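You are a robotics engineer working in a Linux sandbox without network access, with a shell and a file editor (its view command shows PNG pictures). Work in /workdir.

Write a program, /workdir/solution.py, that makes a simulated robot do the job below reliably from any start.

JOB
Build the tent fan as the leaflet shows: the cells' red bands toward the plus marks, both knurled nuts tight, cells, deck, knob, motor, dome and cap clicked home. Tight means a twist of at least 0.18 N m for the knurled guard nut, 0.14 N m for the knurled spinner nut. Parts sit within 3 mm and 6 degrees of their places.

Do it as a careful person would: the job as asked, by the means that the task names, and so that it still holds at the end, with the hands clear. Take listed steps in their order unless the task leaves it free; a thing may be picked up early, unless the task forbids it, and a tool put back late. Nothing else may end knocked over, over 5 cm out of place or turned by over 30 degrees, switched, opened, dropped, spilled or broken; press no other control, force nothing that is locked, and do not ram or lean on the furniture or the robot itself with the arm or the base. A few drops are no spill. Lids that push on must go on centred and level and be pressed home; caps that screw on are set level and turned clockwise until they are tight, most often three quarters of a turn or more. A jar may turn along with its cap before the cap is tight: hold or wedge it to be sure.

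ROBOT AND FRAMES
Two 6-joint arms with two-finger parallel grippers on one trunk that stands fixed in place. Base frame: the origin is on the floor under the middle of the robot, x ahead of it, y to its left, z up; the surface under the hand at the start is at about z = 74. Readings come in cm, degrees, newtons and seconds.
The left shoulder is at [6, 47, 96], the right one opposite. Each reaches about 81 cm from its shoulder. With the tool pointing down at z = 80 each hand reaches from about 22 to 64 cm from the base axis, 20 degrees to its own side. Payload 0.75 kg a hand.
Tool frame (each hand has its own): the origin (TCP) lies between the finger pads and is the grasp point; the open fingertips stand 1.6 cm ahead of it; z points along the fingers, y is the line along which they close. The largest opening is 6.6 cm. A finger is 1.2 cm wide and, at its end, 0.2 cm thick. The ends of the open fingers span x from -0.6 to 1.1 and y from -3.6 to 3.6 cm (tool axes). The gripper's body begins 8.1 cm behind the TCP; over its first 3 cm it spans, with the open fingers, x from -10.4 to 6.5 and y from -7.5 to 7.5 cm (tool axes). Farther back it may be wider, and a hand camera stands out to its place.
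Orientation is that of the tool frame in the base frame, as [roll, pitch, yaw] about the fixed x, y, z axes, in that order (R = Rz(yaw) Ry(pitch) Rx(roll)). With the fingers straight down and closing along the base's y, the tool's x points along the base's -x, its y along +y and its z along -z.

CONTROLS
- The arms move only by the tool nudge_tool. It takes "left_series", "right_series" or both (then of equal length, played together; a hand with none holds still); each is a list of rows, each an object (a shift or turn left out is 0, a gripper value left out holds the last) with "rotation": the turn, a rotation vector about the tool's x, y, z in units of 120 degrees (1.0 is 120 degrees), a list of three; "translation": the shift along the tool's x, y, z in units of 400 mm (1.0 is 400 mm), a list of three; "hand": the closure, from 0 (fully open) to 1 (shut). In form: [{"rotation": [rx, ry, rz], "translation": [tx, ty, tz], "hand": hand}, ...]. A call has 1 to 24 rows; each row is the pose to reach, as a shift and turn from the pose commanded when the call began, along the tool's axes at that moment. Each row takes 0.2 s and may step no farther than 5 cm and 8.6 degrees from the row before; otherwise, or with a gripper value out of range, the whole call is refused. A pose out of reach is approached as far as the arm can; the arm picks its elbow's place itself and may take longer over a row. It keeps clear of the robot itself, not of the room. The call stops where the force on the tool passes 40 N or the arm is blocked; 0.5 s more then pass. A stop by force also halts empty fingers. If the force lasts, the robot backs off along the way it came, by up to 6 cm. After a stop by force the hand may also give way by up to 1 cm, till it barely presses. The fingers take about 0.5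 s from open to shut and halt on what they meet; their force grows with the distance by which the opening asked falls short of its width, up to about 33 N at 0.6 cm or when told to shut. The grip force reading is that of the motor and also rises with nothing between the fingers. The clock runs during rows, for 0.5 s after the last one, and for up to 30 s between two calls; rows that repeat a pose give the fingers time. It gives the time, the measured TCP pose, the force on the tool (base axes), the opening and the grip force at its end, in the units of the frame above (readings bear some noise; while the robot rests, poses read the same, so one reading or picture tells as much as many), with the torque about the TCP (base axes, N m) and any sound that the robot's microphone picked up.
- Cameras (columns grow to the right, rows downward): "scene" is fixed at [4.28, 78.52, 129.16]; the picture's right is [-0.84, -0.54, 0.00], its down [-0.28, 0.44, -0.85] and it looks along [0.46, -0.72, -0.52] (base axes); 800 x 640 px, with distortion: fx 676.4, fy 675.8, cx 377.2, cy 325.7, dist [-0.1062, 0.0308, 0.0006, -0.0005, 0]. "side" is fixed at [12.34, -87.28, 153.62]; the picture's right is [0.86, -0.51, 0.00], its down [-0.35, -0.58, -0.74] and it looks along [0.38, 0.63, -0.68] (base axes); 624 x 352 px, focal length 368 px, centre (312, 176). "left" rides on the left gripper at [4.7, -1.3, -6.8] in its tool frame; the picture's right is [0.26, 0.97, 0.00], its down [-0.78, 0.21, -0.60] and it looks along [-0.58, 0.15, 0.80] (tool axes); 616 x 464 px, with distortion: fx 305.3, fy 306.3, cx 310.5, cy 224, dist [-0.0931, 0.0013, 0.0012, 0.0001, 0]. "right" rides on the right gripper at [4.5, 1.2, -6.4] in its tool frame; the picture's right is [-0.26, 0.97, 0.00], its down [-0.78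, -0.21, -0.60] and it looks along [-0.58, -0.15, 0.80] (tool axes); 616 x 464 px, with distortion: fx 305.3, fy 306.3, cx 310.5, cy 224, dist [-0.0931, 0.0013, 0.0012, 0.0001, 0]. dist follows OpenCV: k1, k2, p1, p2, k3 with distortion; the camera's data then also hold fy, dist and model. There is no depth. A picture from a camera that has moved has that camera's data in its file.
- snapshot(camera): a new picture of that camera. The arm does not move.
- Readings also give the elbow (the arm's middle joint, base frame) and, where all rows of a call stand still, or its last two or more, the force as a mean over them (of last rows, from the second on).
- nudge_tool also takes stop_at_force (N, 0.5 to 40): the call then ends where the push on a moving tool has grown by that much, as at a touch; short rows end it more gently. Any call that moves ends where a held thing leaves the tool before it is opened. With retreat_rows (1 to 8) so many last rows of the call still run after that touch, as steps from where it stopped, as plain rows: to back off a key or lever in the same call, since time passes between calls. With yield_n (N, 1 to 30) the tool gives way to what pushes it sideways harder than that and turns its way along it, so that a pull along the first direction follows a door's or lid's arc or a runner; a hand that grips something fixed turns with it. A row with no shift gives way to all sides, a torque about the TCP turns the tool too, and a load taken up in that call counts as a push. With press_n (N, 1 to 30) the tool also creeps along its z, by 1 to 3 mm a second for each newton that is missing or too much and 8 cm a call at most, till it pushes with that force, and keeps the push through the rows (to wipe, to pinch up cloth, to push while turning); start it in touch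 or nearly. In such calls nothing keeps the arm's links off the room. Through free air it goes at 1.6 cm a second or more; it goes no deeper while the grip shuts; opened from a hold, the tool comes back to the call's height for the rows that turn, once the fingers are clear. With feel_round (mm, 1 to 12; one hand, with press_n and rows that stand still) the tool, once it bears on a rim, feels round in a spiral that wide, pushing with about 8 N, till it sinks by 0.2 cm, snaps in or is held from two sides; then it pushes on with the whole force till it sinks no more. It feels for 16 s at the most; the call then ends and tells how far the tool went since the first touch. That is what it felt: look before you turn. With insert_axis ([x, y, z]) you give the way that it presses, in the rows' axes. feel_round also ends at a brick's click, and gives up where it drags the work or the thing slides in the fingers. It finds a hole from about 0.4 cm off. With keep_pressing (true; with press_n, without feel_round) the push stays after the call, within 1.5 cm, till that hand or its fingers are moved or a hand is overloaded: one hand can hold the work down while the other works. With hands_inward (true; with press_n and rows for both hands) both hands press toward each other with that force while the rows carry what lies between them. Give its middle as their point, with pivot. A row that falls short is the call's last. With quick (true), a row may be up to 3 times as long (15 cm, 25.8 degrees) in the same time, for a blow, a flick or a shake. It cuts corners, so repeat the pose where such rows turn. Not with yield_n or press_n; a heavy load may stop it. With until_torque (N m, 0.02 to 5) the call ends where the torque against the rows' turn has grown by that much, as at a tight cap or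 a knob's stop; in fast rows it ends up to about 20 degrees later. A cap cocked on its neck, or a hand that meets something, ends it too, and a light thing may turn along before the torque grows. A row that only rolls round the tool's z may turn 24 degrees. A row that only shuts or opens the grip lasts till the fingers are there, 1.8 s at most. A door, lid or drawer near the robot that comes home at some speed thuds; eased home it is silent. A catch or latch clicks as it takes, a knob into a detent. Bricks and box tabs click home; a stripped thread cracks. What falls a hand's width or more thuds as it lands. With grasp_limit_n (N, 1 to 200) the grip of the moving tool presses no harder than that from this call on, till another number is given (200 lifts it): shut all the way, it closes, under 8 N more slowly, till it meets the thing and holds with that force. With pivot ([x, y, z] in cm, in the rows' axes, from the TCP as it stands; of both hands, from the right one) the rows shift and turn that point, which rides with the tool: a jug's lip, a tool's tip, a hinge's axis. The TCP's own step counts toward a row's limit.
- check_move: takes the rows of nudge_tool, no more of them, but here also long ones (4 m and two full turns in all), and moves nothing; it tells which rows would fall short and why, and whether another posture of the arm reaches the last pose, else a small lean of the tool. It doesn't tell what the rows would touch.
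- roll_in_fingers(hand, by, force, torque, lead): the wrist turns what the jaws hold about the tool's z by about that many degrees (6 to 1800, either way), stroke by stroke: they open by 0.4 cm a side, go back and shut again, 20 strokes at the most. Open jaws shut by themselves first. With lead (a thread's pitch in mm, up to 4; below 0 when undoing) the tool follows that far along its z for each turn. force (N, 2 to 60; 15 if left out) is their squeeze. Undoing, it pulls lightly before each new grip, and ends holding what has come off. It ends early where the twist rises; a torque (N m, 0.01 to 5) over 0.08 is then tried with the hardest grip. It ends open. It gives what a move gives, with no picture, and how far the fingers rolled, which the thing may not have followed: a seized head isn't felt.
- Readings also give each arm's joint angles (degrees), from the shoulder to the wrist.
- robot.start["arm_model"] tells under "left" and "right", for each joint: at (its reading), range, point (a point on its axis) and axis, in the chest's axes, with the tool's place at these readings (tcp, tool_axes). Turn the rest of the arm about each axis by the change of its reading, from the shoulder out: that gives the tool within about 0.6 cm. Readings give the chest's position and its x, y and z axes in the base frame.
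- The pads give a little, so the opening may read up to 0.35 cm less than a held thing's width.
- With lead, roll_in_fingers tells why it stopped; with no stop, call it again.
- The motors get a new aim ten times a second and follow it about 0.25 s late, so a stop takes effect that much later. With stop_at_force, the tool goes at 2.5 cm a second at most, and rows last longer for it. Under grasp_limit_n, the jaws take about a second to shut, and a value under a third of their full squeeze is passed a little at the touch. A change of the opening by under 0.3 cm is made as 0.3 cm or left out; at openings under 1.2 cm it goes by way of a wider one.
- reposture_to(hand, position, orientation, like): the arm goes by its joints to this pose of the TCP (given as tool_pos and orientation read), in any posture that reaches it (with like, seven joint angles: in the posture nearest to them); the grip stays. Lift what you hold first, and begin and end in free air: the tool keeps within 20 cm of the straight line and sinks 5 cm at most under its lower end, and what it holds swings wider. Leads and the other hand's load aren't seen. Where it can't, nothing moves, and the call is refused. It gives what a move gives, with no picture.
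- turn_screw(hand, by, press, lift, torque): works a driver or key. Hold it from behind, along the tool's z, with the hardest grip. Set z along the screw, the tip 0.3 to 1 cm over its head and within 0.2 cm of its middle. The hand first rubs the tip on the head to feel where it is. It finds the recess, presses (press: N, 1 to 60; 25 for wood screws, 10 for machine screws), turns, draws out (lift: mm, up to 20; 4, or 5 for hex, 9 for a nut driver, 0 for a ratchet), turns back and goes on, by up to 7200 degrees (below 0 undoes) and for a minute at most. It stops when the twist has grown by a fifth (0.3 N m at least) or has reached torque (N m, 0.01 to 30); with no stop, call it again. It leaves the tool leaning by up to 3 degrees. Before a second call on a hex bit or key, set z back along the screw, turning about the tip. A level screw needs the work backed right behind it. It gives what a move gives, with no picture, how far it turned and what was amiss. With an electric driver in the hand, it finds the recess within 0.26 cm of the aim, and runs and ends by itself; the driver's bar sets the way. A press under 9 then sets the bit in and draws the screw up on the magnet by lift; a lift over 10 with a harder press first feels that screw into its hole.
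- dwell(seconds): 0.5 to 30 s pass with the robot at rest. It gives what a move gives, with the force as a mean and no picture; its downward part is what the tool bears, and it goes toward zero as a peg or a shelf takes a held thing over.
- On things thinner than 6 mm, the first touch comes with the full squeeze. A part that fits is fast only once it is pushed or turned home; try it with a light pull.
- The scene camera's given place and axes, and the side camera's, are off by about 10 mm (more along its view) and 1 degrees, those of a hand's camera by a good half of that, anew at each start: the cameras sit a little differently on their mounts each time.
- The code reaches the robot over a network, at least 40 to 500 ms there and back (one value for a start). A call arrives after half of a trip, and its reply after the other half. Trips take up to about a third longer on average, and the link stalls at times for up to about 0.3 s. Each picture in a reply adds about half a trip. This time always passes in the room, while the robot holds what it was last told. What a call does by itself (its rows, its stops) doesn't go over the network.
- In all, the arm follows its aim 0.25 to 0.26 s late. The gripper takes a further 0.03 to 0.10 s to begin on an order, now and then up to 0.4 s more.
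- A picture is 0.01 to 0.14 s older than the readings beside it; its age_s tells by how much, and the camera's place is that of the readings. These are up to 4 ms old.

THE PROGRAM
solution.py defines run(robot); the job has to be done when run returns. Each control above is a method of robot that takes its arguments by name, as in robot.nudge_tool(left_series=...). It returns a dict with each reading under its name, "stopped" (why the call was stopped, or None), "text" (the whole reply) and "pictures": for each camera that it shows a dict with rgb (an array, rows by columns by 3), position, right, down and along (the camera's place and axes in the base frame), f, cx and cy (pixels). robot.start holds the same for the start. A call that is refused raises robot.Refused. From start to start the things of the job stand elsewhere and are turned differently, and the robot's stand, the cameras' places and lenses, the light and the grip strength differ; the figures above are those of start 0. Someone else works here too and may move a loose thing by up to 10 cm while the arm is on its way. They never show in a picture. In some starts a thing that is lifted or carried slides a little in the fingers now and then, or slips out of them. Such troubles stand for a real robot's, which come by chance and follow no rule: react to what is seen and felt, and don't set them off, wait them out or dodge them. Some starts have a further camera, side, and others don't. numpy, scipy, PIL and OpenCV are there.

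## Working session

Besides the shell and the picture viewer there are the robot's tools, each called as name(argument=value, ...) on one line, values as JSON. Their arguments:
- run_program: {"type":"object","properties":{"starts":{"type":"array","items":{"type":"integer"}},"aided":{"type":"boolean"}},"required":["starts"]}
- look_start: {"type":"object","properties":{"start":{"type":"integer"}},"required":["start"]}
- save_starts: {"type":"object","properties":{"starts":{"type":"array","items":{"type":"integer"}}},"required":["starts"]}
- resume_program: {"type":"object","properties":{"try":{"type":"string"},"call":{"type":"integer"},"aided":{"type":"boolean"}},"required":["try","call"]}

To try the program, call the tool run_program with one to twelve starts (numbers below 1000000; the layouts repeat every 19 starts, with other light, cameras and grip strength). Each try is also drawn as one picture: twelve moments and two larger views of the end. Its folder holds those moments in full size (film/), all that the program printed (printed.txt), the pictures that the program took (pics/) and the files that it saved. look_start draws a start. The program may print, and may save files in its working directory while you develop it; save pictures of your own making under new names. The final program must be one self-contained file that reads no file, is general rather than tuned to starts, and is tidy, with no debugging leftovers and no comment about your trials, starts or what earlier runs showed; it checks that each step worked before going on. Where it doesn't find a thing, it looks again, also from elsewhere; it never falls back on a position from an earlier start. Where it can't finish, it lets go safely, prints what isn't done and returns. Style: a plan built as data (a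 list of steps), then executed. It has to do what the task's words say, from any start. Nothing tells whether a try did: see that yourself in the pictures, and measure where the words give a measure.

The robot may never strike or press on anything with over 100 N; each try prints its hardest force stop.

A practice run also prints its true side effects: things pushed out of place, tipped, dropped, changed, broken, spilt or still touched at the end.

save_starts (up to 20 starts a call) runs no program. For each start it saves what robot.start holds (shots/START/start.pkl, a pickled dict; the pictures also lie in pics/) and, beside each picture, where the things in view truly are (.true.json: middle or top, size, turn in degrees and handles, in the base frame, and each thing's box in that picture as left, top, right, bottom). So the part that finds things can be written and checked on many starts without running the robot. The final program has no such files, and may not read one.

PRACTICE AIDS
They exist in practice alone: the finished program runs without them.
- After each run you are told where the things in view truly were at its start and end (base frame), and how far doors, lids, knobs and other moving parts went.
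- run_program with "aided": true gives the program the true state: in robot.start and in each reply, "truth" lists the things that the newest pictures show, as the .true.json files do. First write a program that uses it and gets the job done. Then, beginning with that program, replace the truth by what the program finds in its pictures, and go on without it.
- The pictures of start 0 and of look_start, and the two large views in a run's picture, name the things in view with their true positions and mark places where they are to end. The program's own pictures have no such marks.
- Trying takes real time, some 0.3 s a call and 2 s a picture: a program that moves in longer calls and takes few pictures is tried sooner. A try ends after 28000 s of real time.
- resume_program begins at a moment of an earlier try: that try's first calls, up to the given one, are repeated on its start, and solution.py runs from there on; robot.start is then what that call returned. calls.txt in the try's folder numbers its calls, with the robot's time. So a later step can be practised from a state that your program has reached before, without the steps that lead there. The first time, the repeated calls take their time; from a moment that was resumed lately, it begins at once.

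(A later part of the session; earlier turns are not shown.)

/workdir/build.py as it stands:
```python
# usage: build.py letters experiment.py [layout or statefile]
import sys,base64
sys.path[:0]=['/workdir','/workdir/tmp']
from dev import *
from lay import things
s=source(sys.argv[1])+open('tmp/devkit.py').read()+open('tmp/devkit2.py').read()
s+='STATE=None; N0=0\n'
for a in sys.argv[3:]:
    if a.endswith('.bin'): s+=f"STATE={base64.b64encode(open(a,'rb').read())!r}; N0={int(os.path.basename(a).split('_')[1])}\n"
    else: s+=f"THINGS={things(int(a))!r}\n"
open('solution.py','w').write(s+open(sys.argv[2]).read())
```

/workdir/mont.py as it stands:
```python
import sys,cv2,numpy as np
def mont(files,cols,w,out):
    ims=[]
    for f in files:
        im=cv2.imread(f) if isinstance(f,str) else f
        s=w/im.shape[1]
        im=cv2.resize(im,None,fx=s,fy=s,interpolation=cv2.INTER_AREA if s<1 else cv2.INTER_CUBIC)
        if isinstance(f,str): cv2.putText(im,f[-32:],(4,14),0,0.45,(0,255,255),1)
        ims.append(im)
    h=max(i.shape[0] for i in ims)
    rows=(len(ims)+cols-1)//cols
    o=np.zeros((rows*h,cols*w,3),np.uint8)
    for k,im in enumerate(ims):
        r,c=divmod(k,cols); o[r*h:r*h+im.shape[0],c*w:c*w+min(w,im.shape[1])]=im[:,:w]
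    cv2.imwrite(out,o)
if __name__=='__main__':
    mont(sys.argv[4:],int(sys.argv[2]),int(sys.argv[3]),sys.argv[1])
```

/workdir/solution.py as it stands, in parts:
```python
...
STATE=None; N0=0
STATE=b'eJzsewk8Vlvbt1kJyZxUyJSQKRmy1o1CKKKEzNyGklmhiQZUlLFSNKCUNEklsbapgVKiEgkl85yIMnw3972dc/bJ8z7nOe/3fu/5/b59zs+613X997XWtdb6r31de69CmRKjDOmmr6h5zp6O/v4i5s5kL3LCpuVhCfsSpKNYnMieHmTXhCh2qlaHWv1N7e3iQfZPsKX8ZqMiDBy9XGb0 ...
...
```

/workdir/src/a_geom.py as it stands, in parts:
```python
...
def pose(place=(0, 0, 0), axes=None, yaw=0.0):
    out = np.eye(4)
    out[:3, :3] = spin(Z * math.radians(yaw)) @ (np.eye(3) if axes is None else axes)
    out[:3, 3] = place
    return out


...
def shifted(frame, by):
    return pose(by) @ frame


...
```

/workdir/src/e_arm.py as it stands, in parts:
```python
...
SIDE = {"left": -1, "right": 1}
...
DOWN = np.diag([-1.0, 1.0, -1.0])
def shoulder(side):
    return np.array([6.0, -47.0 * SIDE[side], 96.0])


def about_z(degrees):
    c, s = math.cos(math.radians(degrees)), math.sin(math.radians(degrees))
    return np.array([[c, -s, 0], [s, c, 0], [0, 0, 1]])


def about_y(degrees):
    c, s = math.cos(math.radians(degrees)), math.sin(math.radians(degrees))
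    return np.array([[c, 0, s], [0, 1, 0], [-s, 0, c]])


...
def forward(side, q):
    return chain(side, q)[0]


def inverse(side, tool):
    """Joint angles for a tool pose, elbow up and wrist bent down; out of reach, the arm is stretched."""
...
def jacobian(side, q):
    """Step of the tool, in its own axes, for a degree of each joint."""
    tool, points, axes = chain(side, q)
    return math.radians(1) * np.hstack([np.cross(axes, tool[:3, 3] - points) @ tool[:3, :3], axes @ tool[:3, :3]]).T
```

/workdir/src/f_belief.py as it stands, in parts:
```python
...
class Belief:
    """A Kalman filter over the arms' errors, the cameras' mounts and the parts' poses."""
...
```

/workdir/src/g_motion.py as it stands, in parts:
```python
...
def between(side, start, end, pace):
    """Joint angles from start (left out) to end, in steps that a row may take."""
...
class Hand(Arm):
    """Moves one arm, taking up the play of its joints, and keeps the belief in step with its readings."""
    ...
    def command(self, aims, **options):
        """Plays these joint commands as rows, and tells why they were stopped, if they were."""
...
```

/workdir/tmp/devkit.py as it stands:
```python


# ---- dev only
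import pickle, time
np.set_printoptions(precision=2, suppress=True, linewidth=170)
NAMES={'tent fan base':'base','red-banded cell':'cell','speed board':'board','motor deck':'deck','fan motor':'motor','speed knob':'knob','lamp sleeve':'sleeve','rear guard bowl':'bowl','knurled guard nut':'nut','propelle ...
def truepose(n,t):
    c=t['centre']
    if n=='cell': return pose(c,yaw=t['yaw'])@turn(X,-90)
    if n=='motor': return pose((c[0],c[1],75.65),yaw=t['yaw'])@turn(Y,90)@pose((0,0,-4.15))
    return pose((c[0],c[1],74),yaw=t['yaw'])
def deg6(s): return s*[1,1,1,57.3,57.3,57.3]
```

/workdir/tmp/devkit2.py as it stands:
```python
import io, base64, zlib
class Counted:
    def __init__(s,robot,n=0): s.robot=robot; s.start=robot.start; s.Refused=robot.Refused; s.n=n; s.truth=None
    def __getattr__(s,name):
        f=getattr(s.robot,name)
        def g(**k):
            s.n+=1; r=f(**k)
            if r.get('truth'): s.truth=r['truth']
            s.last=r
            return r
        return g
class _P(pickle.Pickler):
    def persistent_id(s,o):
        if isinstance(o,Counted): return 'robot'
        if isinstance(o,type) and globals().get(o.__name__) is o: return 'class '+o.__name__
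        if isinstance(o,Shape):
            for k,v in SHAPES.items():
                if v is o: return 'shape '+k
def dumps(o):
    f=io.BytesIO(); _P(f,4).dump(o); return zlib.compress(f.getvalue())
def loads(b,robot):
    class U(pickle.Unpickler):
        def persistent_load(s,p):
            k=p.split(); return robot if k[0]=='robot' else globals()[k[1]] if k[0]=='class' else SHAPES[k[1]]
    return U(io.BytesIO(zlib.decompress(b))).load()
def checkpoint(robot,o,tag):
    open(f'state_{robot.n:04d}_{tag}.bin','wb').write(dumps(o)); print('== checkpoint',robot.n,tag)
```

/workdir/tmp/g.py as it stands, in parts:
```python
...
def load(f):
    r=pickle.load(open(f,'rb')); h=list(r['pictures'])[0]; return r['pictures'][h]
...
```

resume_program(try="008_start12", call=32)

```text
start 12: the program ran to its end; ended at 113 s after 68 calls; force stops 0; side effects: none; picture: runs/009_start12/film.png
truly, at the start (base frame, cm): tent fan base middle [41.9, -2.1, 75.5], turned -8.0 degrees; speed board middle [27.6, 18.7, 75.6], turned 25.0 degrees; lamp sleeve middle [31.7, 44.8, 75.4], turned -116.0 degrees; rear guard bowl middle [63.4, 43.5, 75.9], turned 95.0 degrees; propeller middle [44.6, -26.0, 75.2], turned 155.0 degrees; red-banded cell middle [27.5, 32.3, 74.9], turned -159.0 degrees; red-banded cell middle [30.6, 9.3, 74.9], turned -69.0 degrees; red-banded cell middle [41.1, 24.6, 74.9], turned -31.0 degrees; red-banded cell middle [38.9, 10.3, 74.9], turned 61.0 degrees; motor deck middle [55.8, 14.0, 74.9], turned 1.0 degrees; speed knob middle [52.3, 2.4, 74.7], turned 171.0 degrees; fan motor middle [53.6, 27.2, 75.6], turned -31.0 degrees; knurled guard nut middle [56.5, -6.5, 74.6], turned 51.0 degrees; knurled spinner nut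 middle [32.5, -28.1, 74.8], turned -92.0 degrees; domed guard middle [45.6, -47.0, 76.1], turned 147.0 degrees; hub cap middle [60.3, -18.8, 74.7], turned -172.0 degrees
truly, at the end (base frame, cm): tent fan base middle [45.6, 39.5, 75.5], turned 20.0 degrees; speed board middle [27.6, 18.7, 75.6], turned 25.0 degrees; lamp sleeve middle [31.7, 44.8, 75.4], turned -116.0 degrees; rear guard bowl middle [63.4, 43.5, 75.9], turned 95.0 degrees; propeller middle [44.6, -26.0, 75.2], turned 155.0 degrees; red-banded cell middle [27.5, 32.3, 74.9], turned -159.0 degrees; red-banded cell middle [30.6, 9.3, 74.9], turned -69.0 degrees; red-banded cell middle [41.1, 24.6, 74.9], turned -31.0 degrees; red-banded cell middle [38.9, 10.3, 74.9], turned 61.0 degrees; motor deck middle [55.8, 14.0, 74.9], turned 1.0 degrees; speed knob middle [52.3, 2.4, 74.7], turned 171.0 degrees; fan motor middle [53.6, 27.2, 75.6], turned -31.0 degrees; knurled guard nut middle [56.5, -6.5, 74.6], turned 51.0 degrees; knurled spinner nut middle [32.5, -28.1, 74.8], turned -92.0 degrees; domed guard middle [45.6, -47.0, 76.1], turned 147.0 degrees; hub cap middle [60.3, -18.8, 74.7], turned -172.0 degrees
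[-2.8 -0.8 -1.8] 
up lag [-0.07  0.88  0.05 -0.36 -0.06  0.2 ] pos [41.57 55.76 78.88] F [ 0.3  0.1 -4.2] 
up lag [-0.06  0.97  0.08 -0.35 -0.08  0.21] pos [41.54 55.74 79.21] F [ 0.  -0.1 -5.1] 
up lag [-0.12  1.01  0.15 -0.21 -0.19  0.04] pos [41.52 55.74 79.56] F [-0.2  0.2 -4.7] 
up lag [-0.08  0.95  0.12 -0.21 -0.    0.09] pos [41.51 55.72 80.01] F [-0.4  0.2 -4.5] 
up lag [-0.1   1.04  0.16 -0.2  -0.23  0.15] pos [41.54 55.74 80.34] F [ 0.4  0.6 -3.9] 
up lag [-0.04  1.08  0.16 -0.19 -0.27  0.19] pos [41.55 55.71 80.71] F [-0.2  0.  -4.5] 
up lag [-0.03  1.08  0.1  -0.19 -0.22  0.21] pos [41.58 55.71 81.13] F [ 0.7 -0.3 -4.2] 
fastdown lag [-0.05 -0.54 -0.52 -0.41  0.33  0.38] pos [42.25 55.92 79.4 ] F [0.8 1.8 3.4] 
fastup lag [-0.02  0.86  0.28 -0.19 -0.17  0.13] pos [41.5  55.68 81.21] F [-0.3  0.1 -4.4] 
slowdown lag [-0.03 -0.48 -0.55 -0.41  0.3   0.4 ] pos [42.27 55.91 79.37] F [1.3 0.  3.1] 
slowup lag [-0.    0.98  0.2  -0.19 -0.21  0.23] pos [41.54 55.68 81.16] F [ 0.6 -0.2 -4.4] 
fastdown lag [-0.04 -0.41 -0.71 -0.41  0.38  0.4 ] pos [42.33 55.93 79.38] F [1.1 0.5 2.4] 
fastup lag [-0.05  0.96  0.18 -0.19 -0.17  0.19] pos [41.54 55.71 81.18] F [-0.1 -0.6 -3.9] 
slowdown lag [-0.   -0.49 -0.62 -0.41  0.37  0.53] pos [42.3 55.9 79.4] F [-0.1 -0.4  2.5] 
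slowup lag [-0.    0.97  0.22 -0.19 -0.12  0.24] pos [41.5  55.68 81.16] F [ 0.2  0.8 -4.6] 
fastdown lag [-0.03 -0.47 -0.58 -0.41  0.3   0.5 ] pos [42.28 55.91 79.37] F [0.9 1.1 2.9] 
fastup lag [-0.    1.02  0.22 -0.18 -0.27  0.33] pos [41.54 55.68 81.13] F [ 0.1  0.1 -4.5] 
slowdown lag [ 0.01 -0.46 -0.4  -0.4   0.12  0.43] pos [42.22 55.87 79.3 ] F [0.8 0.6 2.1] 
slowup lag [ 0.01  0.91  0.21 -0.19 -0.06  0.25] pos [41.5  55.67 81.2 ] F [ 0.1 -0.3 -4.2] 
down lag [ 0.01  0.27  0.03 -0.22  0.26  0.28] pos [41.67 55.71 81.18] F [-0.1 -0.1 -1.2] 
down lag [-0.04 -0.41 -0.13 -0.24  0.31  0.26] pos [41.94 55.81 81.18] F [-1.5 -1.4  1.3] 
down lag [-0.03 -0.38 -0.16 -0.24  0.2   0.36] pos [41.99 55.81 80.67] F [-2.1 -0.9  2.1] 
down lag [ 0.01 -0.47 -0.35 -0.25  0.39  0.42] pos [42.1  55.81 80.3 ] F [-1.   0.1  2.3] 
down lag [-0.07 -0.35 -0.49 -0.26  0.41  0.25] pos [42.15 55.87 79.77] F [-0.8  0.   2.2] 
down lag [ 0.02 -0.4  -0.53 -0.41  0.29  0.44] pos [42.24 55.87 79.31] F [ 0.3 -0.7  3. ] 
down lag [-0.   -0.43 -0.61 -0.42  0.4   0.34] pos [42.27 55.89 78.85] F [ 0.7 -0.4  1.8] 
down lag [-0.01 -0.44 -0.64 -0.43  0.35  0.34] pos [42.33 55.9  78.37] F [1.3 0.7 2. ] 
== checkpoint 100 hover
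```

```bash
cd /workdir && cat runs/009*/printed.txt | head -50
```

```text
hold lag [ 0.14 -0.18 -0.08 -0.22 -0.07  0.2 ] pos [41.99 55.71 81.81] F [-4.  -1.4  0.8] 
hold lag [ 0.14 -0.18 -0.08 -0.22 -0.07  0.2 ] pos [41.99 55.71 81.81] F [-4.8 -1.8  0.6] 
hold lag [ 0.14 -0.18 -0.08 -0.22 -0.07  0.2 ] pos [41.99 55.71 81.81] F [-5.4 -1.2  0.8] 
hold lag [ 0.14 -0.18 -0.08 -0.22 -0.07  0.2 ] pos [41.99 55.71 81.81] F [-4.7 -1.4  1.3] 
hold lag [ 0.14 -0.18 -0.08 -0.22 -0.07  0.2 ] pos [41.99 55.71 81.81] F [-5.5 -1.   0.8] 
hold lag [ 0.14 -0.18 -0.08 -0.22 -0.07  0.2 ] pos [41.99 55.71 81.81] F [-4.8 -1.4 -0.1] 
hold lag [ 0.14 -0.18 -0.08 -0.22 -0.07  0.2 ] pos [41.99 55.71 81.81] F [-4.4 -1.2  0.7] 
hold lag [ 0.14 -0.18 -0.08 -0.22 -0.07  0.2 ] pos [41.99 55.71 81.81] F [-5.3 -0.4  0.9] 
down lag [ 0.13 -0.27 -0.14 -0.23  0.37  0.22] pos [41.9  55.69 81.59] F [-4.9 -1.   1.4] 
down lag [ 0.14 -0.32 -0.23 -0.24  0.22  0.22] pos [42.04 55.71 81.36] F [-1.9 -1.4  2.5] 
down lag [ 0.15 -0.32 -0.3  -0.24  0.28  0.24] pos [42.07 55.71 81.08] F [-2.3 -0.7  2. ] 
down lag [ 0.14 -0.32 -0.41 -0.39  0.39  0.34] pos [42.1  55.76 80.82] F [-1.4  0.2  2.9] 
down lag [ 0.2  -0.42 -0.51 -0.39  0.39  0.41] pos [42.21 55.75 80.62] F [-1.1 -0.8  3. ] 
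down lag [ 0.15 -0.39 -0.6  -0.4   0.44  0.47] pos [42.24 55.79 80.33] F [-0.8 -0.6  2. ] 
down lag [ 0.14 -0.31 -0.69 -0.4   0.46  0.46] pos [42.28 55.8  80.01] F [ 0.2 -0.1  2.7] 
down lag [ 0.15 -0.33 -0.65 -0.41  0.44  0.47] pos [42.27 55.79 79.71] F [ 0.3 -0.5  2.1] 
down lag [ 0.13 -0.36 -0.77 -0.41  0.4   0.36] pos [42.38 55.83 79.47] F [ 1.2 -0.3  2.5] 
down lag [ 0.13 -0.34 -0.78 -0.42  0.39  0.37] pos [42.39 55.83 79.16] F [0.6 0.6 2.8] 
hold lag [ 0.13 -0.32 -0.78 -0.42  0.36  0.37] pos [42.39 55.83 79.14] F [0.1 1.2 2. ] 
hold lag [ 0.13 -0.32 -0.78 -0.42  0.36  0.37] pos [42.39 55.83 79.14] F [0.4 0.7 2.2] 
hold lag [ 0.13 -0.32 -0.78 -0.42  0.36  0.37] pos [42.39 55.83 79.14] F [ 0.7 -0.3  2. ] 
hold lag [ 0.13 -0.32 -0.78 -0.42  0.36  0.37] pos [42.39 55.83 79.14] F [ 1.1 -0.2  2.2] 
in lag [ 0.22 -0.16 -0.76 -0.41  0.38  0.45] pos [42.24 55.76 79.03] F [3.3 1.1 1.6] 
in lag [ 0.23 -0.05 -0.68 -0.41  0.29  0.45] pos [42.08 55.74 78.93] F [2.7 1.  0.8] 
in lag [ 0.23  0.08 -0.77 -0.41  0.36  0.36] pos [41.99 55.74 78.88] F [ 1.1 -0.1  1.6] 
in lag [ 0.23  0.22 -0.72 -0.41  0.37  0.36] pos [41.81 55.72 78.77] F [2.8 0.  0.5] 
in lag [ 0.27  0.34 -0.75 -0.41  0.37  0.4 ] pos [41.7  55.69 78.7 ] F [ 3.3  0.6 -0.4] 
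in lag [ 0.25  0.46 -0.7  -0.4   0.31  0.38] pos [41.55 55.69 78.61] F [ 4.4  1.3 -1.3] 
in lag [ 0.21  0.56 -0.62 -0.4   0.33  0.34] pos [41.35 55.69 78.52] F [ 3.5  1.8 -2.6] 
in lag [ 0.22  0.71 -0.64 -0.41  0.39  0.35] pos [41.2  55.67 78.43] F [ 4.9  0.9 -2.5] 
out lag [ 0.13  0.62 -0.36 -0.4   0.2   0.25] pos [41.17 55.7  78.39] F [ 2.   0.3 -1.7] 
out lag [ 0.08  0.5  -0.13 -0.39  0.1   0.2 ] pos [41.17 55.7  78.39] F [-0.1 -0.1 -2.7] 
out lag [ 0.05  0.34  0.06 -0.39 -0.03  0.16] pos [41.22 55.71 78.43] F [-2.3 -0.7 -0.9] 
out lag [ 0.05  0.22  0.16 -0.38 -0.11  0.15] pos [41.31 55.71 78.47] F [-2.7 -0.7 -1.3] 
out lag [ 0.02  0.11 -0.11 -0.39  0.06  0.23] pos [41.57 55.77 78.63] F [-3.  -1.3 -0.5] 
out lag [-0.02 -0.01  0.12 -0.39 -0.04  0.18] pos [41.57 55.77 78.63] F [-3.  0. -1.] 
out lag [-0.05 -0.16  0.17 -0.39 -0.14  0.15] pos [41.71 55.8  78.71] F [-3.8 -1.9  0.8] 
out lag [-0.08 -0.26  0.06 -0.39 -0.13  0.22] pos [41.91 55.85 78.81] F [-4.1 -0.6  1.9] 
up lag [-0.05  0.25  0.06 -0.37 -0.14  0.24] pos [41.77 55.79 78.88] F [-2.8 -0.8 -1.8] 
up lag [-0.07  0.88  0.05 -0.36 -0.06  0.2 ] pos [41.57 55.76 78.88] F [ 0.3  0.1 -4.2] 
up lag [-0.06  0.97  0.08 -0.35 -0.08  0.21] pos [41.54 55.74 79.21] F [ 0.  -0.1 -5.1] 
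up lag [-0.12  1.01  0.15 -0.21 -0.19  0.04] pos [41.52 55.74 79.56] F [-0.2  0.2 -4.7] 
up lag [-0.08  0.95  0.12 -0.21 -0.    0.09] pos [41.51 55.72 80.01] F [-0.4  0.2 -4.5] 
up lag [-0.1   1.04  0.16 -0.2  -0.23  0.15] pos [41.54 55.74 80.34] F [ 0.4  0.6 -3.9] 
up lag [-0.04  1.08  0.16 -0.19 -0.27  0.19] pos [41.55 55.71 80.71] F [-0.2  0.  -4.5] 
up lag [-0.03  1.08  0.1  -0.19 -0.22  0.21] pos [41.58 55.71 81.13] F [ 0.7 -0.3 -4.2] 
fastdown lag [-0.05 -0.54 -0.52 -0.41  0.33  0.38] pos [42.25 55.92 79.4 ] F [0.8 1.8 3.4] 
fastup lag [-0.02  0.86  0.28 -0.19 -0.17  0.13] pos [41.5  55.68 81.21] F [-0.3  0.1 -4.4] 
slowdown lag [-0.03 -0.48 -0.55 -0.41  0.3   0.4 ] pos [42.27 55.91 79.37] F [1.3 0.  3.1] 
slowup lag [-0.    0.98  0.2  -0.19 -0.21  0.23] pos [41.54 55.68 81.16] F [ 0.6 -0.2 -4.4] 
```

```bash
cd /workdir && cat > tmp/x1b.py <<'EOF'
def run(robot):
    robot=Counted(robot,N0); S=loads(base64.b64decode(STATE),robot); L,R=S.hands['left'],S.hands['right']
    h=L
    def show(tag):
        tau=jacobian('left',h.q).T@np.concatenate([h.local[:3,:3].T@h.force*0.01,h.local[:3,:3].T@h.reply['left_ft_torque']])/math.radians(1)
        print(tag,'lag',h.q-h.aim,'pos',h.local[:3,3],'F',h.force,'tau',tau,h.reply['stopped'] or '')
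    def step(d,tag,n=1,hold=0,**k):
        a0=h.aim; T0=forward('left',a0)
        aims=[inverse('left',shifted(T0,np.array(d)*(i+1)/n)) for i in range(n)]; aims+=aims[-1:]*hold
        h.command(aims,**k); show(tag)
    def jstep(dq,tag):
        h.command([h.aim+np.array(dq)]*3); show(tag)
    step((0,0,-2.3),'near',4,2); a0=h.aim.copy()
    for i in range(9): step((0,0,-0.5),'push',1,2)
    h.command(between('left',h.aim,a0,2)); step((0,0,2.5),'back',2); step((0,0,-2.5),'near',3); a0=h.aim.copy()
    step((0,0,-0.6),'touch',2,2)
    for i in range(5): jstep((0,0.6,0.5,0,0,0),'j23')
    h.command(between('left',h.aim,a0,2)); step((0,0,2.5),'back',2); step((0,0,-2.5),'near',3); a0=h.aim.copy()
    for f in (8,20,28):
        t=h.reply['t']; h.command([h.aim]*15,press_n=f); show(f'press{f}'); print(h.reply['t']-t,[l for l in h.reply['text'].split('\n') if not l.startswith(('left_','right_','chest','t:'))])
        step((0,0,0),'hold',3)
    step((0,0,3),'back',2)
EOF
cat tmp/x1.py tmp/x1b.py > tmp/x.py; ./py build.py abcdefghij tmp/x.py runs/009_start12/state_0100*.bin
```

```text
(no output)
```

resume_program(try="009_start12", call=100)

```text
start 12: the program ran to its end; ended at 155 s after 29 calls; force stops 3, the hardest at 44 N; side effects: none; picture: runs/010_start12/film.png
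truly, at the start (base frame, cm): tent fan base middle [41.9, -2.1, 75.5], turned -8.0 degrees; speed board middle [27.6, 18.7, 75.6], turned 25.0 degrees; lamp sleeve middle [31.7, 44.8, 75.4], turned -116.0 degrees; rear guard bowl middle [63.4, 43.5, 75.9], turned 95.0 degrees; propeller middle [44.6, -26.0, 75.2], turned 155.0 degrees; red-banded cell middle [27.5, 32.3, 74.9], turned -159.0 degrees; red-banded cell middle [30.6, 9.3, 74.9], turned -69.0 degrees; red-banded cell middle [41.1, 24.6, 74.9], turned -31.0 degrees; red-banded cell middle [38.9, 10.3, 74.9], turned 61.0 degrees; motor deck middle [55.8, 14.0, 74.9], turned 1.0 degrees; speed knob middle [52.3, 2.4, 74.7], turned 171.0 degrees; fan motor middle [53.6, 27.2, 75.6], turned -31.0 degrees; knurled guard nut middle [56.5, -6.5, 74.6], turned 51.0 degrees; knurled spinner nut middle [32.5, -28.1, 74.8], turned -92.0 degrees; domed guard middle [45.6, -47.0, 76.1], turned 147.0 degrees; hub cap middle [60.3, -18.8, 74.7], turned -172.0 degrees
truly, at the end (base frame, cm): tent fan base middle [45.6, 39.5, 75.5], turned 20.0 degrees; speed board middle [27.6, 18.7, 75.6], turned 25.0 degrees; lamp sleeve middle [31.7, 44.8, 75.4], turned -116.0 degrees; rear guard bowl middle [63.4, 43.5, 75.9], turned 95.0 degrees; propeller middle [44.6, -26.0, 75.2], turned 155.0 degrees; red-banded cell middle [27.5, 32.3, 74.9], turned -159.0 degrees; red-banded cell middle [30.6, 9.3, 74.9], turned -69.0 degrees; red-banded cell middle [41.1, 24.6, 74.9], turned -31.0 degrees; red-banded cell middle [38.9, 10.3, 74.9], turned 61.0 degrees; motor deck middle [55.8, 14.0, 74.9], turned 1.0 degrees; speed knob middle [52.3, 2.4, 74.7], turned 171.0 degrees; fan motor middle [53.6, 27.2, 75.6], turned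 -31.0 degrees; knurled guard nut middle [56.5, -6.5, 74.6], turned 51.0 degrees; knurled spinner nut middle [32.5, -28.1, 74.8], turned -92.0 degrees; domed guard middle [45.6, -47.0, 76.1], turned 147.0 degrees; hub cap middle [60.3, -18.8, 74.7], turned -172.0 degrees
0.45 -0.11  0.1 ] pos [42.27 55.64 75.55] F [-2.7 -0.6  7.3] tau [-0.01 -1.97  0.1  -0.05  0.74 -0.03] 
j23 lag [ 0.12 -1.48 -0.48  0.07 -0.25 -0.52] pos [42.28 55.66 75.53] F [-2.6 -0.1 19.5] tau [-0.33 -6.67 -2.28  0.    0.58  0.04] 
j23 lag [ 0.22 -2.08 -0.99 -0.27 -0.26 -0.16] pos [42.28 55.68 75.53] F [ 3.7  1.1 25.3] tau [-0.24 -9.85 -5.86  0.03 -0.41 -0.  ] 
j23 lag [ 0.22 -2.7  -1.4  -0.26 -0.42 -0.17] pos [42.28 55.67 75.52] F [ 2.6  1.2 31.3] tau [ -0.35 -12.01  -6.61  -0.11  -0.35  -0.07] 
j23 lag [ 0.12 -0.3   0.1  -0.22 -0.22 -0.22] pos [42.26 55.65 75.56] F [-1.5 -0.8  3.9] tau [ 0.14 -1.23 -0.09  0.07  0.22  0.01] stopped in row 3 (left hand): the force on the tool passed its limit at 41 N (the readings are from after the stop); the commanded pose is now the measured one
j23 lag [ 0.12 -0.88 -0.4  -0.22 -0.24 -0.22] pos [42.26 55.65 75.55] F [2.  0.6 8.1] tau [-0.09 -3.33 -2.26 -0.03 -0.31 -0.02] 
back lag [ 0.25  0.73  0.12 -0.06 -0.77 -0.41] pos [41.86 55.53 77.55] F [ 3.5 -0.2 -4.6] tau [ 0.34  0.9  -0.75  0.17 -0.85  0.03] 
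near lag [ 0.19 -0.72 -0.03 -0.26 -0.27 -0.29] pos [42.25 55.69 76.04] F [1.2 0.2 2.5] tau [ 0.06 -1.05 -0.86 -0.04 -0.12 -0.05] 
press8 lag [ 0.2   0.03 -0.03 -0.21 -1.02 -0.34] pos [42.25 55.68 75.55] F [-4.2 -1.9 10.7] tau [ 0.35 -2.92  0.23  0.04  1.06 -0.05] 
3.5 ["left joints allow a turn about the tool's z of: [170.0, -170.0]", 'stops so far: 3, the hardest at 44 N']
hold lag [ 0.2   0.03 -0.03 -0.21 -1.02 -0.34] pos [42.25 55.68 75.55] F [-3.9 -0.9 11.3] tau [-0.04 -3.29 -0.15 -0.04  0.9  -0.01] 
press20 lag [ 0.18  0.07 -0.01 -0.2  -1.18 -0.38] pos [42.27 55.7  75.52] F [-7.8 -1.9 21. ] tau [ 0.01 -6.06 -0.09 -0.1   1.72 -0.06] 
3.5999999999999943 ["left joints allow a turn about the tool's z of: [170.0, -170.0]", 'stops so far: 3, the hardest at 44 N']
hold lag [ 0.18  0.07 -0.01 -0.2  -1.18 -0.38] pos [42.27 55.7  75.52] F [-8.  -2.  20.8] tau [ 0.02 -5.93  0.06 -0.06  1.79 -0.05] 
press28 lag [ 0.18  0.11 -0.03 -0.2  -1.2  -0.37] pos [42.28 55.7  75.5 ] F [-10.9  -1.4  30.4] tau [-0.53 -8.68 -0.2  -0.18  2.58 -0.  ] 
3.5999999999999943 ["left joints allow a turn about the tool's z of: [170.0, -170.0]", 'stops so far: 3, the hardest at 44 N']
hold lag [ 0.18  0.11 -0.03 -0.2  -1.2  -0.37] pos [42.28 55.7  75.5 ] F [-10.8  -2.4  29.7] tau [-0.09 -8.38 -0.   -0.13  2.63 -0.06] 
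back lag [ 0.16  2.61  0.21  0.07 -2.93 -0.57] pos [41.93 55.6  76.8 ] F [ 3.5  1.1 -4. ] tau [-0.15  0.62 -1.01  0.03 -0.9   0.05]
```

```bash
cd /workdir && head -16 runs/010*/printed.txt | cut -c1-260
```

```text
near lag [-0.02 -0.46 -0.6  -0.46  0.32  0.37] pos [42.34 55.89 76.05] F [ 1.1 -0.7  2.1] tau [ 0.38 -0.8  -0.61  0.06  0.   -0.04] 
push lag [-0.01 -0.52 -0.57 -0.47  0.36  0.4 ] pos [42.34 55.88 75.58] F [ 0.3 -0.3  2.8] tau [ 0.15 -0.95 -0.45  0.01  0.11 -0.03] 
push lag [-0.   -1.16 -0.66 -0.53  1.08  0.47] pos [42.39 55.89 75.52] F [-4.2 -0.2 19. ] tau [-0.34 -5.98 -1.3  -0.13  1.13 -0.04] 
push lag [-0.02 -1.93 -0.58 -0.58  1.68  0.51] pos [42.41 55.91 75.5 ] F [-10.2  -2.3  31.3] tau [-0.13 -9.12 -0.55 -0.09  2.58 -0.04] 
push lag [ 0.12 -0.3   0.1  -0.22 -0.22 -0.22] pos [42.44 55.58 75.57] F [ 0.1 -1.6  3.7] tau [ 0.53 -1.43 -0.64  0.23 -0.02  0.04] stopped in row 3 (left hand): the force on the tool passed its limit at 44 N (the readings are from after the stop); the command
push lag [ 0.11 -1.07  0.18 -0.27  0.37 -0.17] pos [42.45 55.59 75.55] F [-4.7 -2.7 11.3] tau [ 0.54 -2.99  0.44  0.2   1.25  0.01] 
push lag [ 0.1  -1.78  0.17 -0.32  1.09 -0.11] pos [42.47 55.6  75.52] F [-11.2  -4.5  25.8] tau [ 0.57 -6.82  1.03  0.23  2.83  0.06] 
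push lag [ 0.12 -0.3   0.1  -0.22 -0.22 -0.22] pos [42.44 55.58 75.56] F [-1.6 -1.1  6.4] tau [ 0.25 -2.09 -0.42  0.09  0.31 -0.01] stopped in row 3 (left hand): the force on the tool passed its limit at 40 N (the readings are from after the stop); the command
push lag [ 0.12 -1.05  0.11 -0.27  0.52  0.05] pos [42.45 55.58 75.55] F [-6.9 -1.3 11.5] tau [-0.16 -2.65  1.25 -0.01  1.64  0.03] 
push lag [ 0.12 -1.8   0.18 -0.32  1.09  0.1 ] pos [42.47 55.59 75.52] F [-13.4  -3.4  26.9] tau [-0.01 -6.87  1.64  0.04  3.17  0.05] 
back lag [ 0.29  0.69  0.09 -0.05 -0.79 -0.28] pos [41.91 55.52 77.59] F [ 2.8  0.9 -3.9] tau [-0.1   0.72 -0.71 -0.   -0.78  0.02] 
near lag [ 0.29 -0.84 -0.1  -0.27 -0.18 -0.08] pos [42.33 55.64 76.14] F [ 2.3 -0.3  2.1] tau [ 0.33 -1.06 -1.18  0.09 -0.27 -0.05] 
touch lag [ 0.32 -0.89 -0.02 -0.45 -0.11  0.1 ] pos [42.27 55.64 75.55] F [-2.7 -0.6  7.3] tau [-0.01 -1.97  0.1  -0.05  0.74 -0.03] 
j23 lag [ 0.12 -1.48 -0.48  0.07 -0.25 -0.52] pos [42.28 55.66 75.53] F [-2.6 -0.1 19.5] tau [-0.33 -6.67 -2.28  0.    0.58  0.04] 
j23 lag [ 0.22 -2.08 -0.99 -0.27 -0.26 -0.16] pos [42.28 55.68 75.53] F [ 3.7  1.1 25.3] tau [-0.24 -9.85 -5.86  0.03 -0.41 -0.  ] 
j23 lag [ 0.22 -2.7  -1.4  -0.26 -0.42 -0.17] pos [42.28 55.67 75.52] F [ 2.6  1.2 31.3] tau [ -0.35 -12.01  -6.61  -0.11  -0.35  -0.07] 
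```

```bash
cd /workdir && cat > tmp/x1b.py <<'EOF'
def run(robot):
    robot=Counted(robot); B=Belief(); H={h:Hand(robot,B,h) for h in SIDE}; log=[]
    for s,h in H.items():
        for r,t,z in ((26,0,84),(34,0,84),(42,0,84),(42,0,94),(50,0,84),(58,0,86),(66,30,86),(45,45,86)):
            az=40*SIDE[s]; q=inverse(s,pose(shoulder(s)*(1,1,0)+about_z(az)@(r,0,z),about_z(az)@about_y(-t)@DOWN))
            h.command(between(s,h.aim,q,4.5)); row=[]
            for k in range(6):
                d=np.array([1,1,-1,1,1,1.])*(-1)**k*1.6
                h.command(between(s,h.aim,q+d,1.5)); row.append((np.array(h.reply[s+'_joint angles'])[[0,1,3,4,5,6]]-h.aim)*np.sign(d))
            log.append((s,r,t,q,-(np.mean(row[1::2],0)+np.mean(row[2::2],0))))
        h.command(between(s,h.aim,inverse(s,pose((30,-47*SIDE[s],98),DOWN)),4.5))
    pickle.dump(log,open('log.pkl','wb'))
EOF
./py build.py abcdefghij tmp/x1b.py
```

```text
(no output)
```

run_program(starts=[20,21,22])

```text
start 20: the program ran to its end; ended at 191 s after 122 calls; force stops 0; side effects: none; picture: runs/011_start20/film.png
truly, at the start (base frame, cm): tent fan base middle [53.0, -16.1, 75.5], turned 84.0 degrees; speed board middle [40.2, -9.1, 75.6], turned 90.0 degrees; lamp sleeve middle [41.5, 15.6, 75.4], turned 112.0 degrees; rear guard bowl middle [63.9, 32.6, 75.9], turned 29.0 degrees; propeller middle [55.1, -32.8, 75.2], turned -173.0 degrees; red-banded cell middle [33.6, 19.9, 74.9], turned -21.0 degrees; red-banded cell middle [37.9, -23.0, 74.9], turned 139.0 degrees; red-banded cell middle [63.6, -3.9, 74.9], turned 26.0 degrees; red-banded cell middle [54.8, 15.1, 74.9], turned 175.0 degrees; motor deck middle [50.8, 0.3, 74.9], turned -177.0 degrees; speed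 knob middle [42.2, -42.1, 74.7], turned 145.0 degrees; fan motor middle [36.4, 6.8, 75.6], turned 6.0 degrees; knurled guard nut middle [31.0, -39.2, 74.6], turned -141.0 degrees; knurled spinner nut middle [36.3, -56.5, 74.8], turned -81.0 degrees; domed guard middle [60.4, -57.2, 76.1], turned -56.0 degrees; hub cap middle [32.5, -49.1, 74.7], turned 170.0 degrees
truly, at the end (base frame, cm): tent fan base middle [58.1, -19.1, 75.5], turned 86.0 degrees; speed board middle [40.2, -9.1, 75.6], turned 90.0 degrees; lamp sleeve middle [41.5, 15.6, 75.4], turned 112.0 degrees; rear guard bowl middle [63.9, 32.6, 75.9], turned 29.0 degrees; propeller middle [55.1, -32.8, 75.2], turned -173.0 degrees; red-banded cell middle [33.6, 19.9, 74.9], turned -21.0 degrees; red-banded cell middle [37.9, -23.0, 74.9], turned 139.0 degrees; red-banded cell middle [63.6, -3.9, 74.9], turned 26.0 degrees; red-banded cell middle [54.8, 15.1, 74.9], turned 175.0 degrees; motor deck middle [50.8, 0.3, 74.9], turned -177.0 degrees; speed knob middle [42.2, -42.1, 74.7], turned 145.0 degrees; fan motor middle [36.4, 6.8, 75.6], turned 6.0 degrees; knurled guard nut middle [31.0, -39.2, 74.6], turned -141.0 degrees; knurled spinner nut middle [36.3, -56.5, 74.8], turned -81.0 degrees; domed guard middle [60.4, -57.2, 76.1], turned -56.0 degrees; hub cap middle [32.5, -49.1, 74.7], turned 170.0 degrees

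start 21: the program ran to its end; ended at 181 s after 122 calls; force stops 0; side effects: none; picture: runs/011_start21/film.png
truly, at the start (base frame, cm): tent fan base middle [59.5, -8.6, 75.5], turned 153.0 degrees; speed board middle [42.4, -42.2, 75.6], turned -38.0 degrees; lamp sleeve middle [42.9, -9.4, 75.4], turned -3.0 degrees; rear guard bowl middle [51.4, 32.0, 75.9], turned -175.0 degrees; propeller middle [56.0, -26.8, 75.2], turned 175.0 degrees; red-banded cell middle [66.4, 13.7, 74.9], turned -125.0 degrees; red-banded cell middle [33.0, 31.8, 74.9], turned 80.0 degrees; red-banded cell middle [40.4, 11.3, 74.9], turned -168.0 degrees; red-banded cell middle [43.5, -17.0, 74.9], turned -91.0 degrees; motor deck middle [51.5, 10.5, 74.9], turned -90.0 degrees; speed knob middle [31.9, 14.3, 74.7], turned -84.0 degrees; fan motor middle [33.8, 1.5, 75.6], turned -82.0 degrees; knurled guard nut middle [33.7, -7.1, 74.6], turned 171.0 degrees; knurled spinner nut middle [46.0, -25.3, 74.8], turned 89.0 degrees; domed guard middle [61.2, -50.6, 76.1], turned -10.0 degrees; hub cap middle [38.7, -54.3, 74.7], turned 31.0 degrees
truly, at the end (base frame, cm): tent fan base middle [59.5, -8.6, 75.5], turned 153.0 degrees; speed board middle [42.4, -42.2, 75.6], turned -38.0 degrees; lamp sleeve middle [42.9, -9.4, 75.4], turned -3.0 degrees; rear guard bowl middle [51.4, 32.0, 75.9], turned -175.0 degrees; propeller middle [56.0, -26.8, 75.2], turned 175.0 degrees; red-banded cell middle [66.4, 13.7, 74.9], turned -125.0 degrees; red-banded cell middle [33.0, 31.8, 74.9], turned 80.0 degrees; red-banded cell middle [40.4, 11.3, 74.9], turned -168.0 degrees; red-banded cell middle [43.5, -17.0, 74.9], turned -91.0 degrees; motor deck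 middle [51.5, 10.5, 74.9], turned -90.0 degrees; speed knob middle [31.9, 14.3, 74.7], turned -84.0 degrees; fan motor middle [33.8, 1.5, 75.6], turned -82.0 degrees; knurled guard nut middle [33.7, -7.1, 74.6], turned 171.0 degrees; knurled spinner nut middle [46.0, -25.3, 74.8], turned 89.0 degrees; domed guard middle [61.2, -50.6, 76.1], turned -10.0 degrees; hub cap middle [38.7, -54.3, 74.7], turned 31.0 degrees

start 22: the program ran to its end; ended at 189 s after 122 calls; force stops 0; side effects: none; picture: runs/011_start22/film.png
truly, at the start (base frame, cm): tent fan base middle [53.6, 2.8, 75.5], turned 50.0 degrees; speed board middle [37.1, 15.2, 75.6], turned 115.0 degrees; lamp sleeve middle [42.9, 40.5, 75.4], turned -114.0 degrees; rear guard bowl middle [57.1, 44.2, 75.9], turned 93.0 degrees; propeller middle [52.3, -16.3, 75.2], turned -1.0 degrees; red-banded cell middle [37.4, 25.0, 74.9], turned 36.0 degrees; red-banded cell middle [32.2, 45.4, 74.9], turned -30.0 degrees; red-banded cell middle [38.9, 0.0, 74.9], turned -92.0 degrees; red-banded cell middle [30.9, 33.6, 74.9], turned 163.0 degrees; motor deck middle [52.1, 22.0, 74.9], turned -107.0 degrees; speed knob middle [29.1, -23.3, 74.7], turned 96.0 degrees; fan motor middle [38.6, 56.5, 75.6], turned -135.0 degrees; knurled guard nut middle [37.1, -10.4, 74.6], turned 103.0 degrees; knurled spinner nut middle [38.7, -42.6, 74.8], turned 155.0 degrees; domed guard middle [53.4, -41.5, 76.1], turned -127.0 degrees; hub cap middle [35.9, -34.0, 74.7], turned -9.0 degrees
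truly, at the end (base frame, cm): tent fan base middle [53.6, 2.8, 75.5], turned 50.0 degrees; speed board middle [37.1, 15.2, 75.6], turned 115.0 degrees; lamp sleeve middle [42.9, 40.5, 75.4], turned -114.0 degrees; rear guard bowl middle [57.1, 44.2, 75.9], turned 93.0 degrees; propeller middle [52.3, -16.3, 75.2], turned -1.0 degrees; red-banded cell middle [37.4, 25.0, 74.9], turned 36.0 degrees; red-banded cell middle [32.2, 45.4, 74.9], turned -30.0 degrees; red-banded cell middle [38.9, 0.0, 74.9], turned -92.0 degrees; red-banded cell middle [30.9, 33.6, 74.9], turned 163.0 degrees; motor deck middle [52.1, 22.0, 74.9], turned -107.0 degrees; speed knob middle [29.1, -23.3, 74.7], turned 96.0 degrees; fan motor middle [38.6, 56.5, 75.6], turned -135.0 degrees; knurled guard nut middle [37.1, -10.4, 74.6], turned 103.0 degrees; knurled spinner nut middle [38.7, -42.6, 74.8], turned 155.0 degrees; domed guard middle [53.4, -41.5, 76.1], turned -127.0 degrees; hub cap middle [35.9, -34.0, 74.7], turned -9.0 degrees
```

```bash
cd /workdir && ./py - <<'EOF'
from dev import *
Ls=[pickle.load(open(f,'rb')) for f in sorted(glob.glob('runs/011*/log.pkl'))]
for i in range(len(Ls[0])): print(Ls[0][i][:3],Ls[0][i][3][1:3].round(),*[L[i][4] for L in Ls])
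EOF
```

```text
('left', 26, 0) [ -1. 138.] [ 0.1   0.97  0.88  0.67  0.65 -0.02] [0.38 0.77 0.57 0.45 0.48 0.57] [0.35 1.27 1.15 0.5  0.62 0.32]
('left', 34, 0) [ 12. 121.] [-0.03  1.28  0.95  0.72  0.62 -0.3 ] [0.18 1.3  0.88 0.4  0.6  0.35] [0.23 1.37 0.97 0.55 0.5  0.03]
('left', 42, 0) [ 23. 102.] [0.2  1.58 0.85 0.38 0.43 0.3 ] [-0.    1.58  0.75  0.47  0.37  0.  ] [0.32 1.53 1.02 0.33 0.47 0.32]
('left', 42, 0) [15. 93.] [0.03 1.35 0.82 0.45 0.5  0.07] [-0.    1.53  1.02  0.58  0.72 -0.1 ] [0.27 1.62 1.12 0.23 0.68 0.15]
('left', 50, 0) [37. 78.] [0.12 1.82 1.   0.28 0.7  0.27] [0.02 1.7  0.75 0.47 0.43 0.2 ] [0.15 1.72 0.82 0.37 0.38 0.32]
('left', 58, 0) [55. 39.] [0.05 2.2  1.12 0.48 0.55 0.17] [-0.02  1.92  0.37  0.37  0.2   0.08] [0.05 1.78 0.57 0.5  0.35 0.22]
('left', 66, 30) [50. 54.] [0.15 2.07 1.03 0.12 0.68 0.43] [0.12 2.18 0.98 0.28 0.3  0.32] [0.15 2.05 0.9  0.3  0.43 0.4 ]
('left', 45, 45) [ 13. 129.] [ 0.7   1.33  0.07 -0.43  0.88  3.25] [0.7  1.38 0.07 0.78 0.67 0.87] [0.85 1.55 0.05 0.27 1.32 0.47]
('right', 26, 0) [ -1. 138.] [0.15 1.08 1.05 0.63 0.35 0.17] [0.5  1.12 0.97 0.42 0.42 0.33] [0.02 1.2  0.98 0.75 0.47 0.1 ]
('right', 34, 0) [ 12. 121.] [0.17 1.33 1.1  0.47 0.53 0.1 ] [0.27 1.23 1.   0.42 0.58 0.07] [ 0.02  1.22  0.77  0.8   0.35 -0.1 ]
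('right', 42, 0) [ 23. 102.] [0.02 1.58 0.97 0.45 0.35 0.23] [0.28 1.42 0.8  0.47 0.28 0.3 ] [0.23 1.3  0.65 0.42 0.22 0.4 ]
('right', 42, 0) [15. 93.] [-0.05  1.43  1.02  0.45  0.37  0.  ] [0.32 1.53 1.1  0.28 0.55 0.13] [0.17 1.5  1.02 0.52 0.6  0.18]
('right', 50, 0) [37. 78.] [0.02 2.   1.52 0.47 0.73 0.32] [0.23 1.62 0.83 0.2  0.47 0.43] [0.12 1.68 0.93 0.4  0.43 0.63]
('right', 58, 0) [55. 39.] [-0.02  1.43 -0.1   0.33 -0.3   0.32] [0.12 2.08 1.02 0.52 0.53 0.1 ] [0.05 2.22 1.37 0.42 0.72 0.3 ]
('right', 66, 30) [50. 54.] [0.07 1.92 0.8  0.22 0.37 0.42] [0.1  1.83 0.67 0.38 0.32 0.32] [0.08 2.15 1.1  0.25 0.55 0.58]
('right', 45, 45) [ 13. 129.] [ 0.73  1.3  -0.07 -0.55  1.07  1.12] [ 1.02  1.38 -0.05 -0.1   1.17  0.92] [ 0.72  1.47 -0.05 -1.7   1.03  4.47]
```

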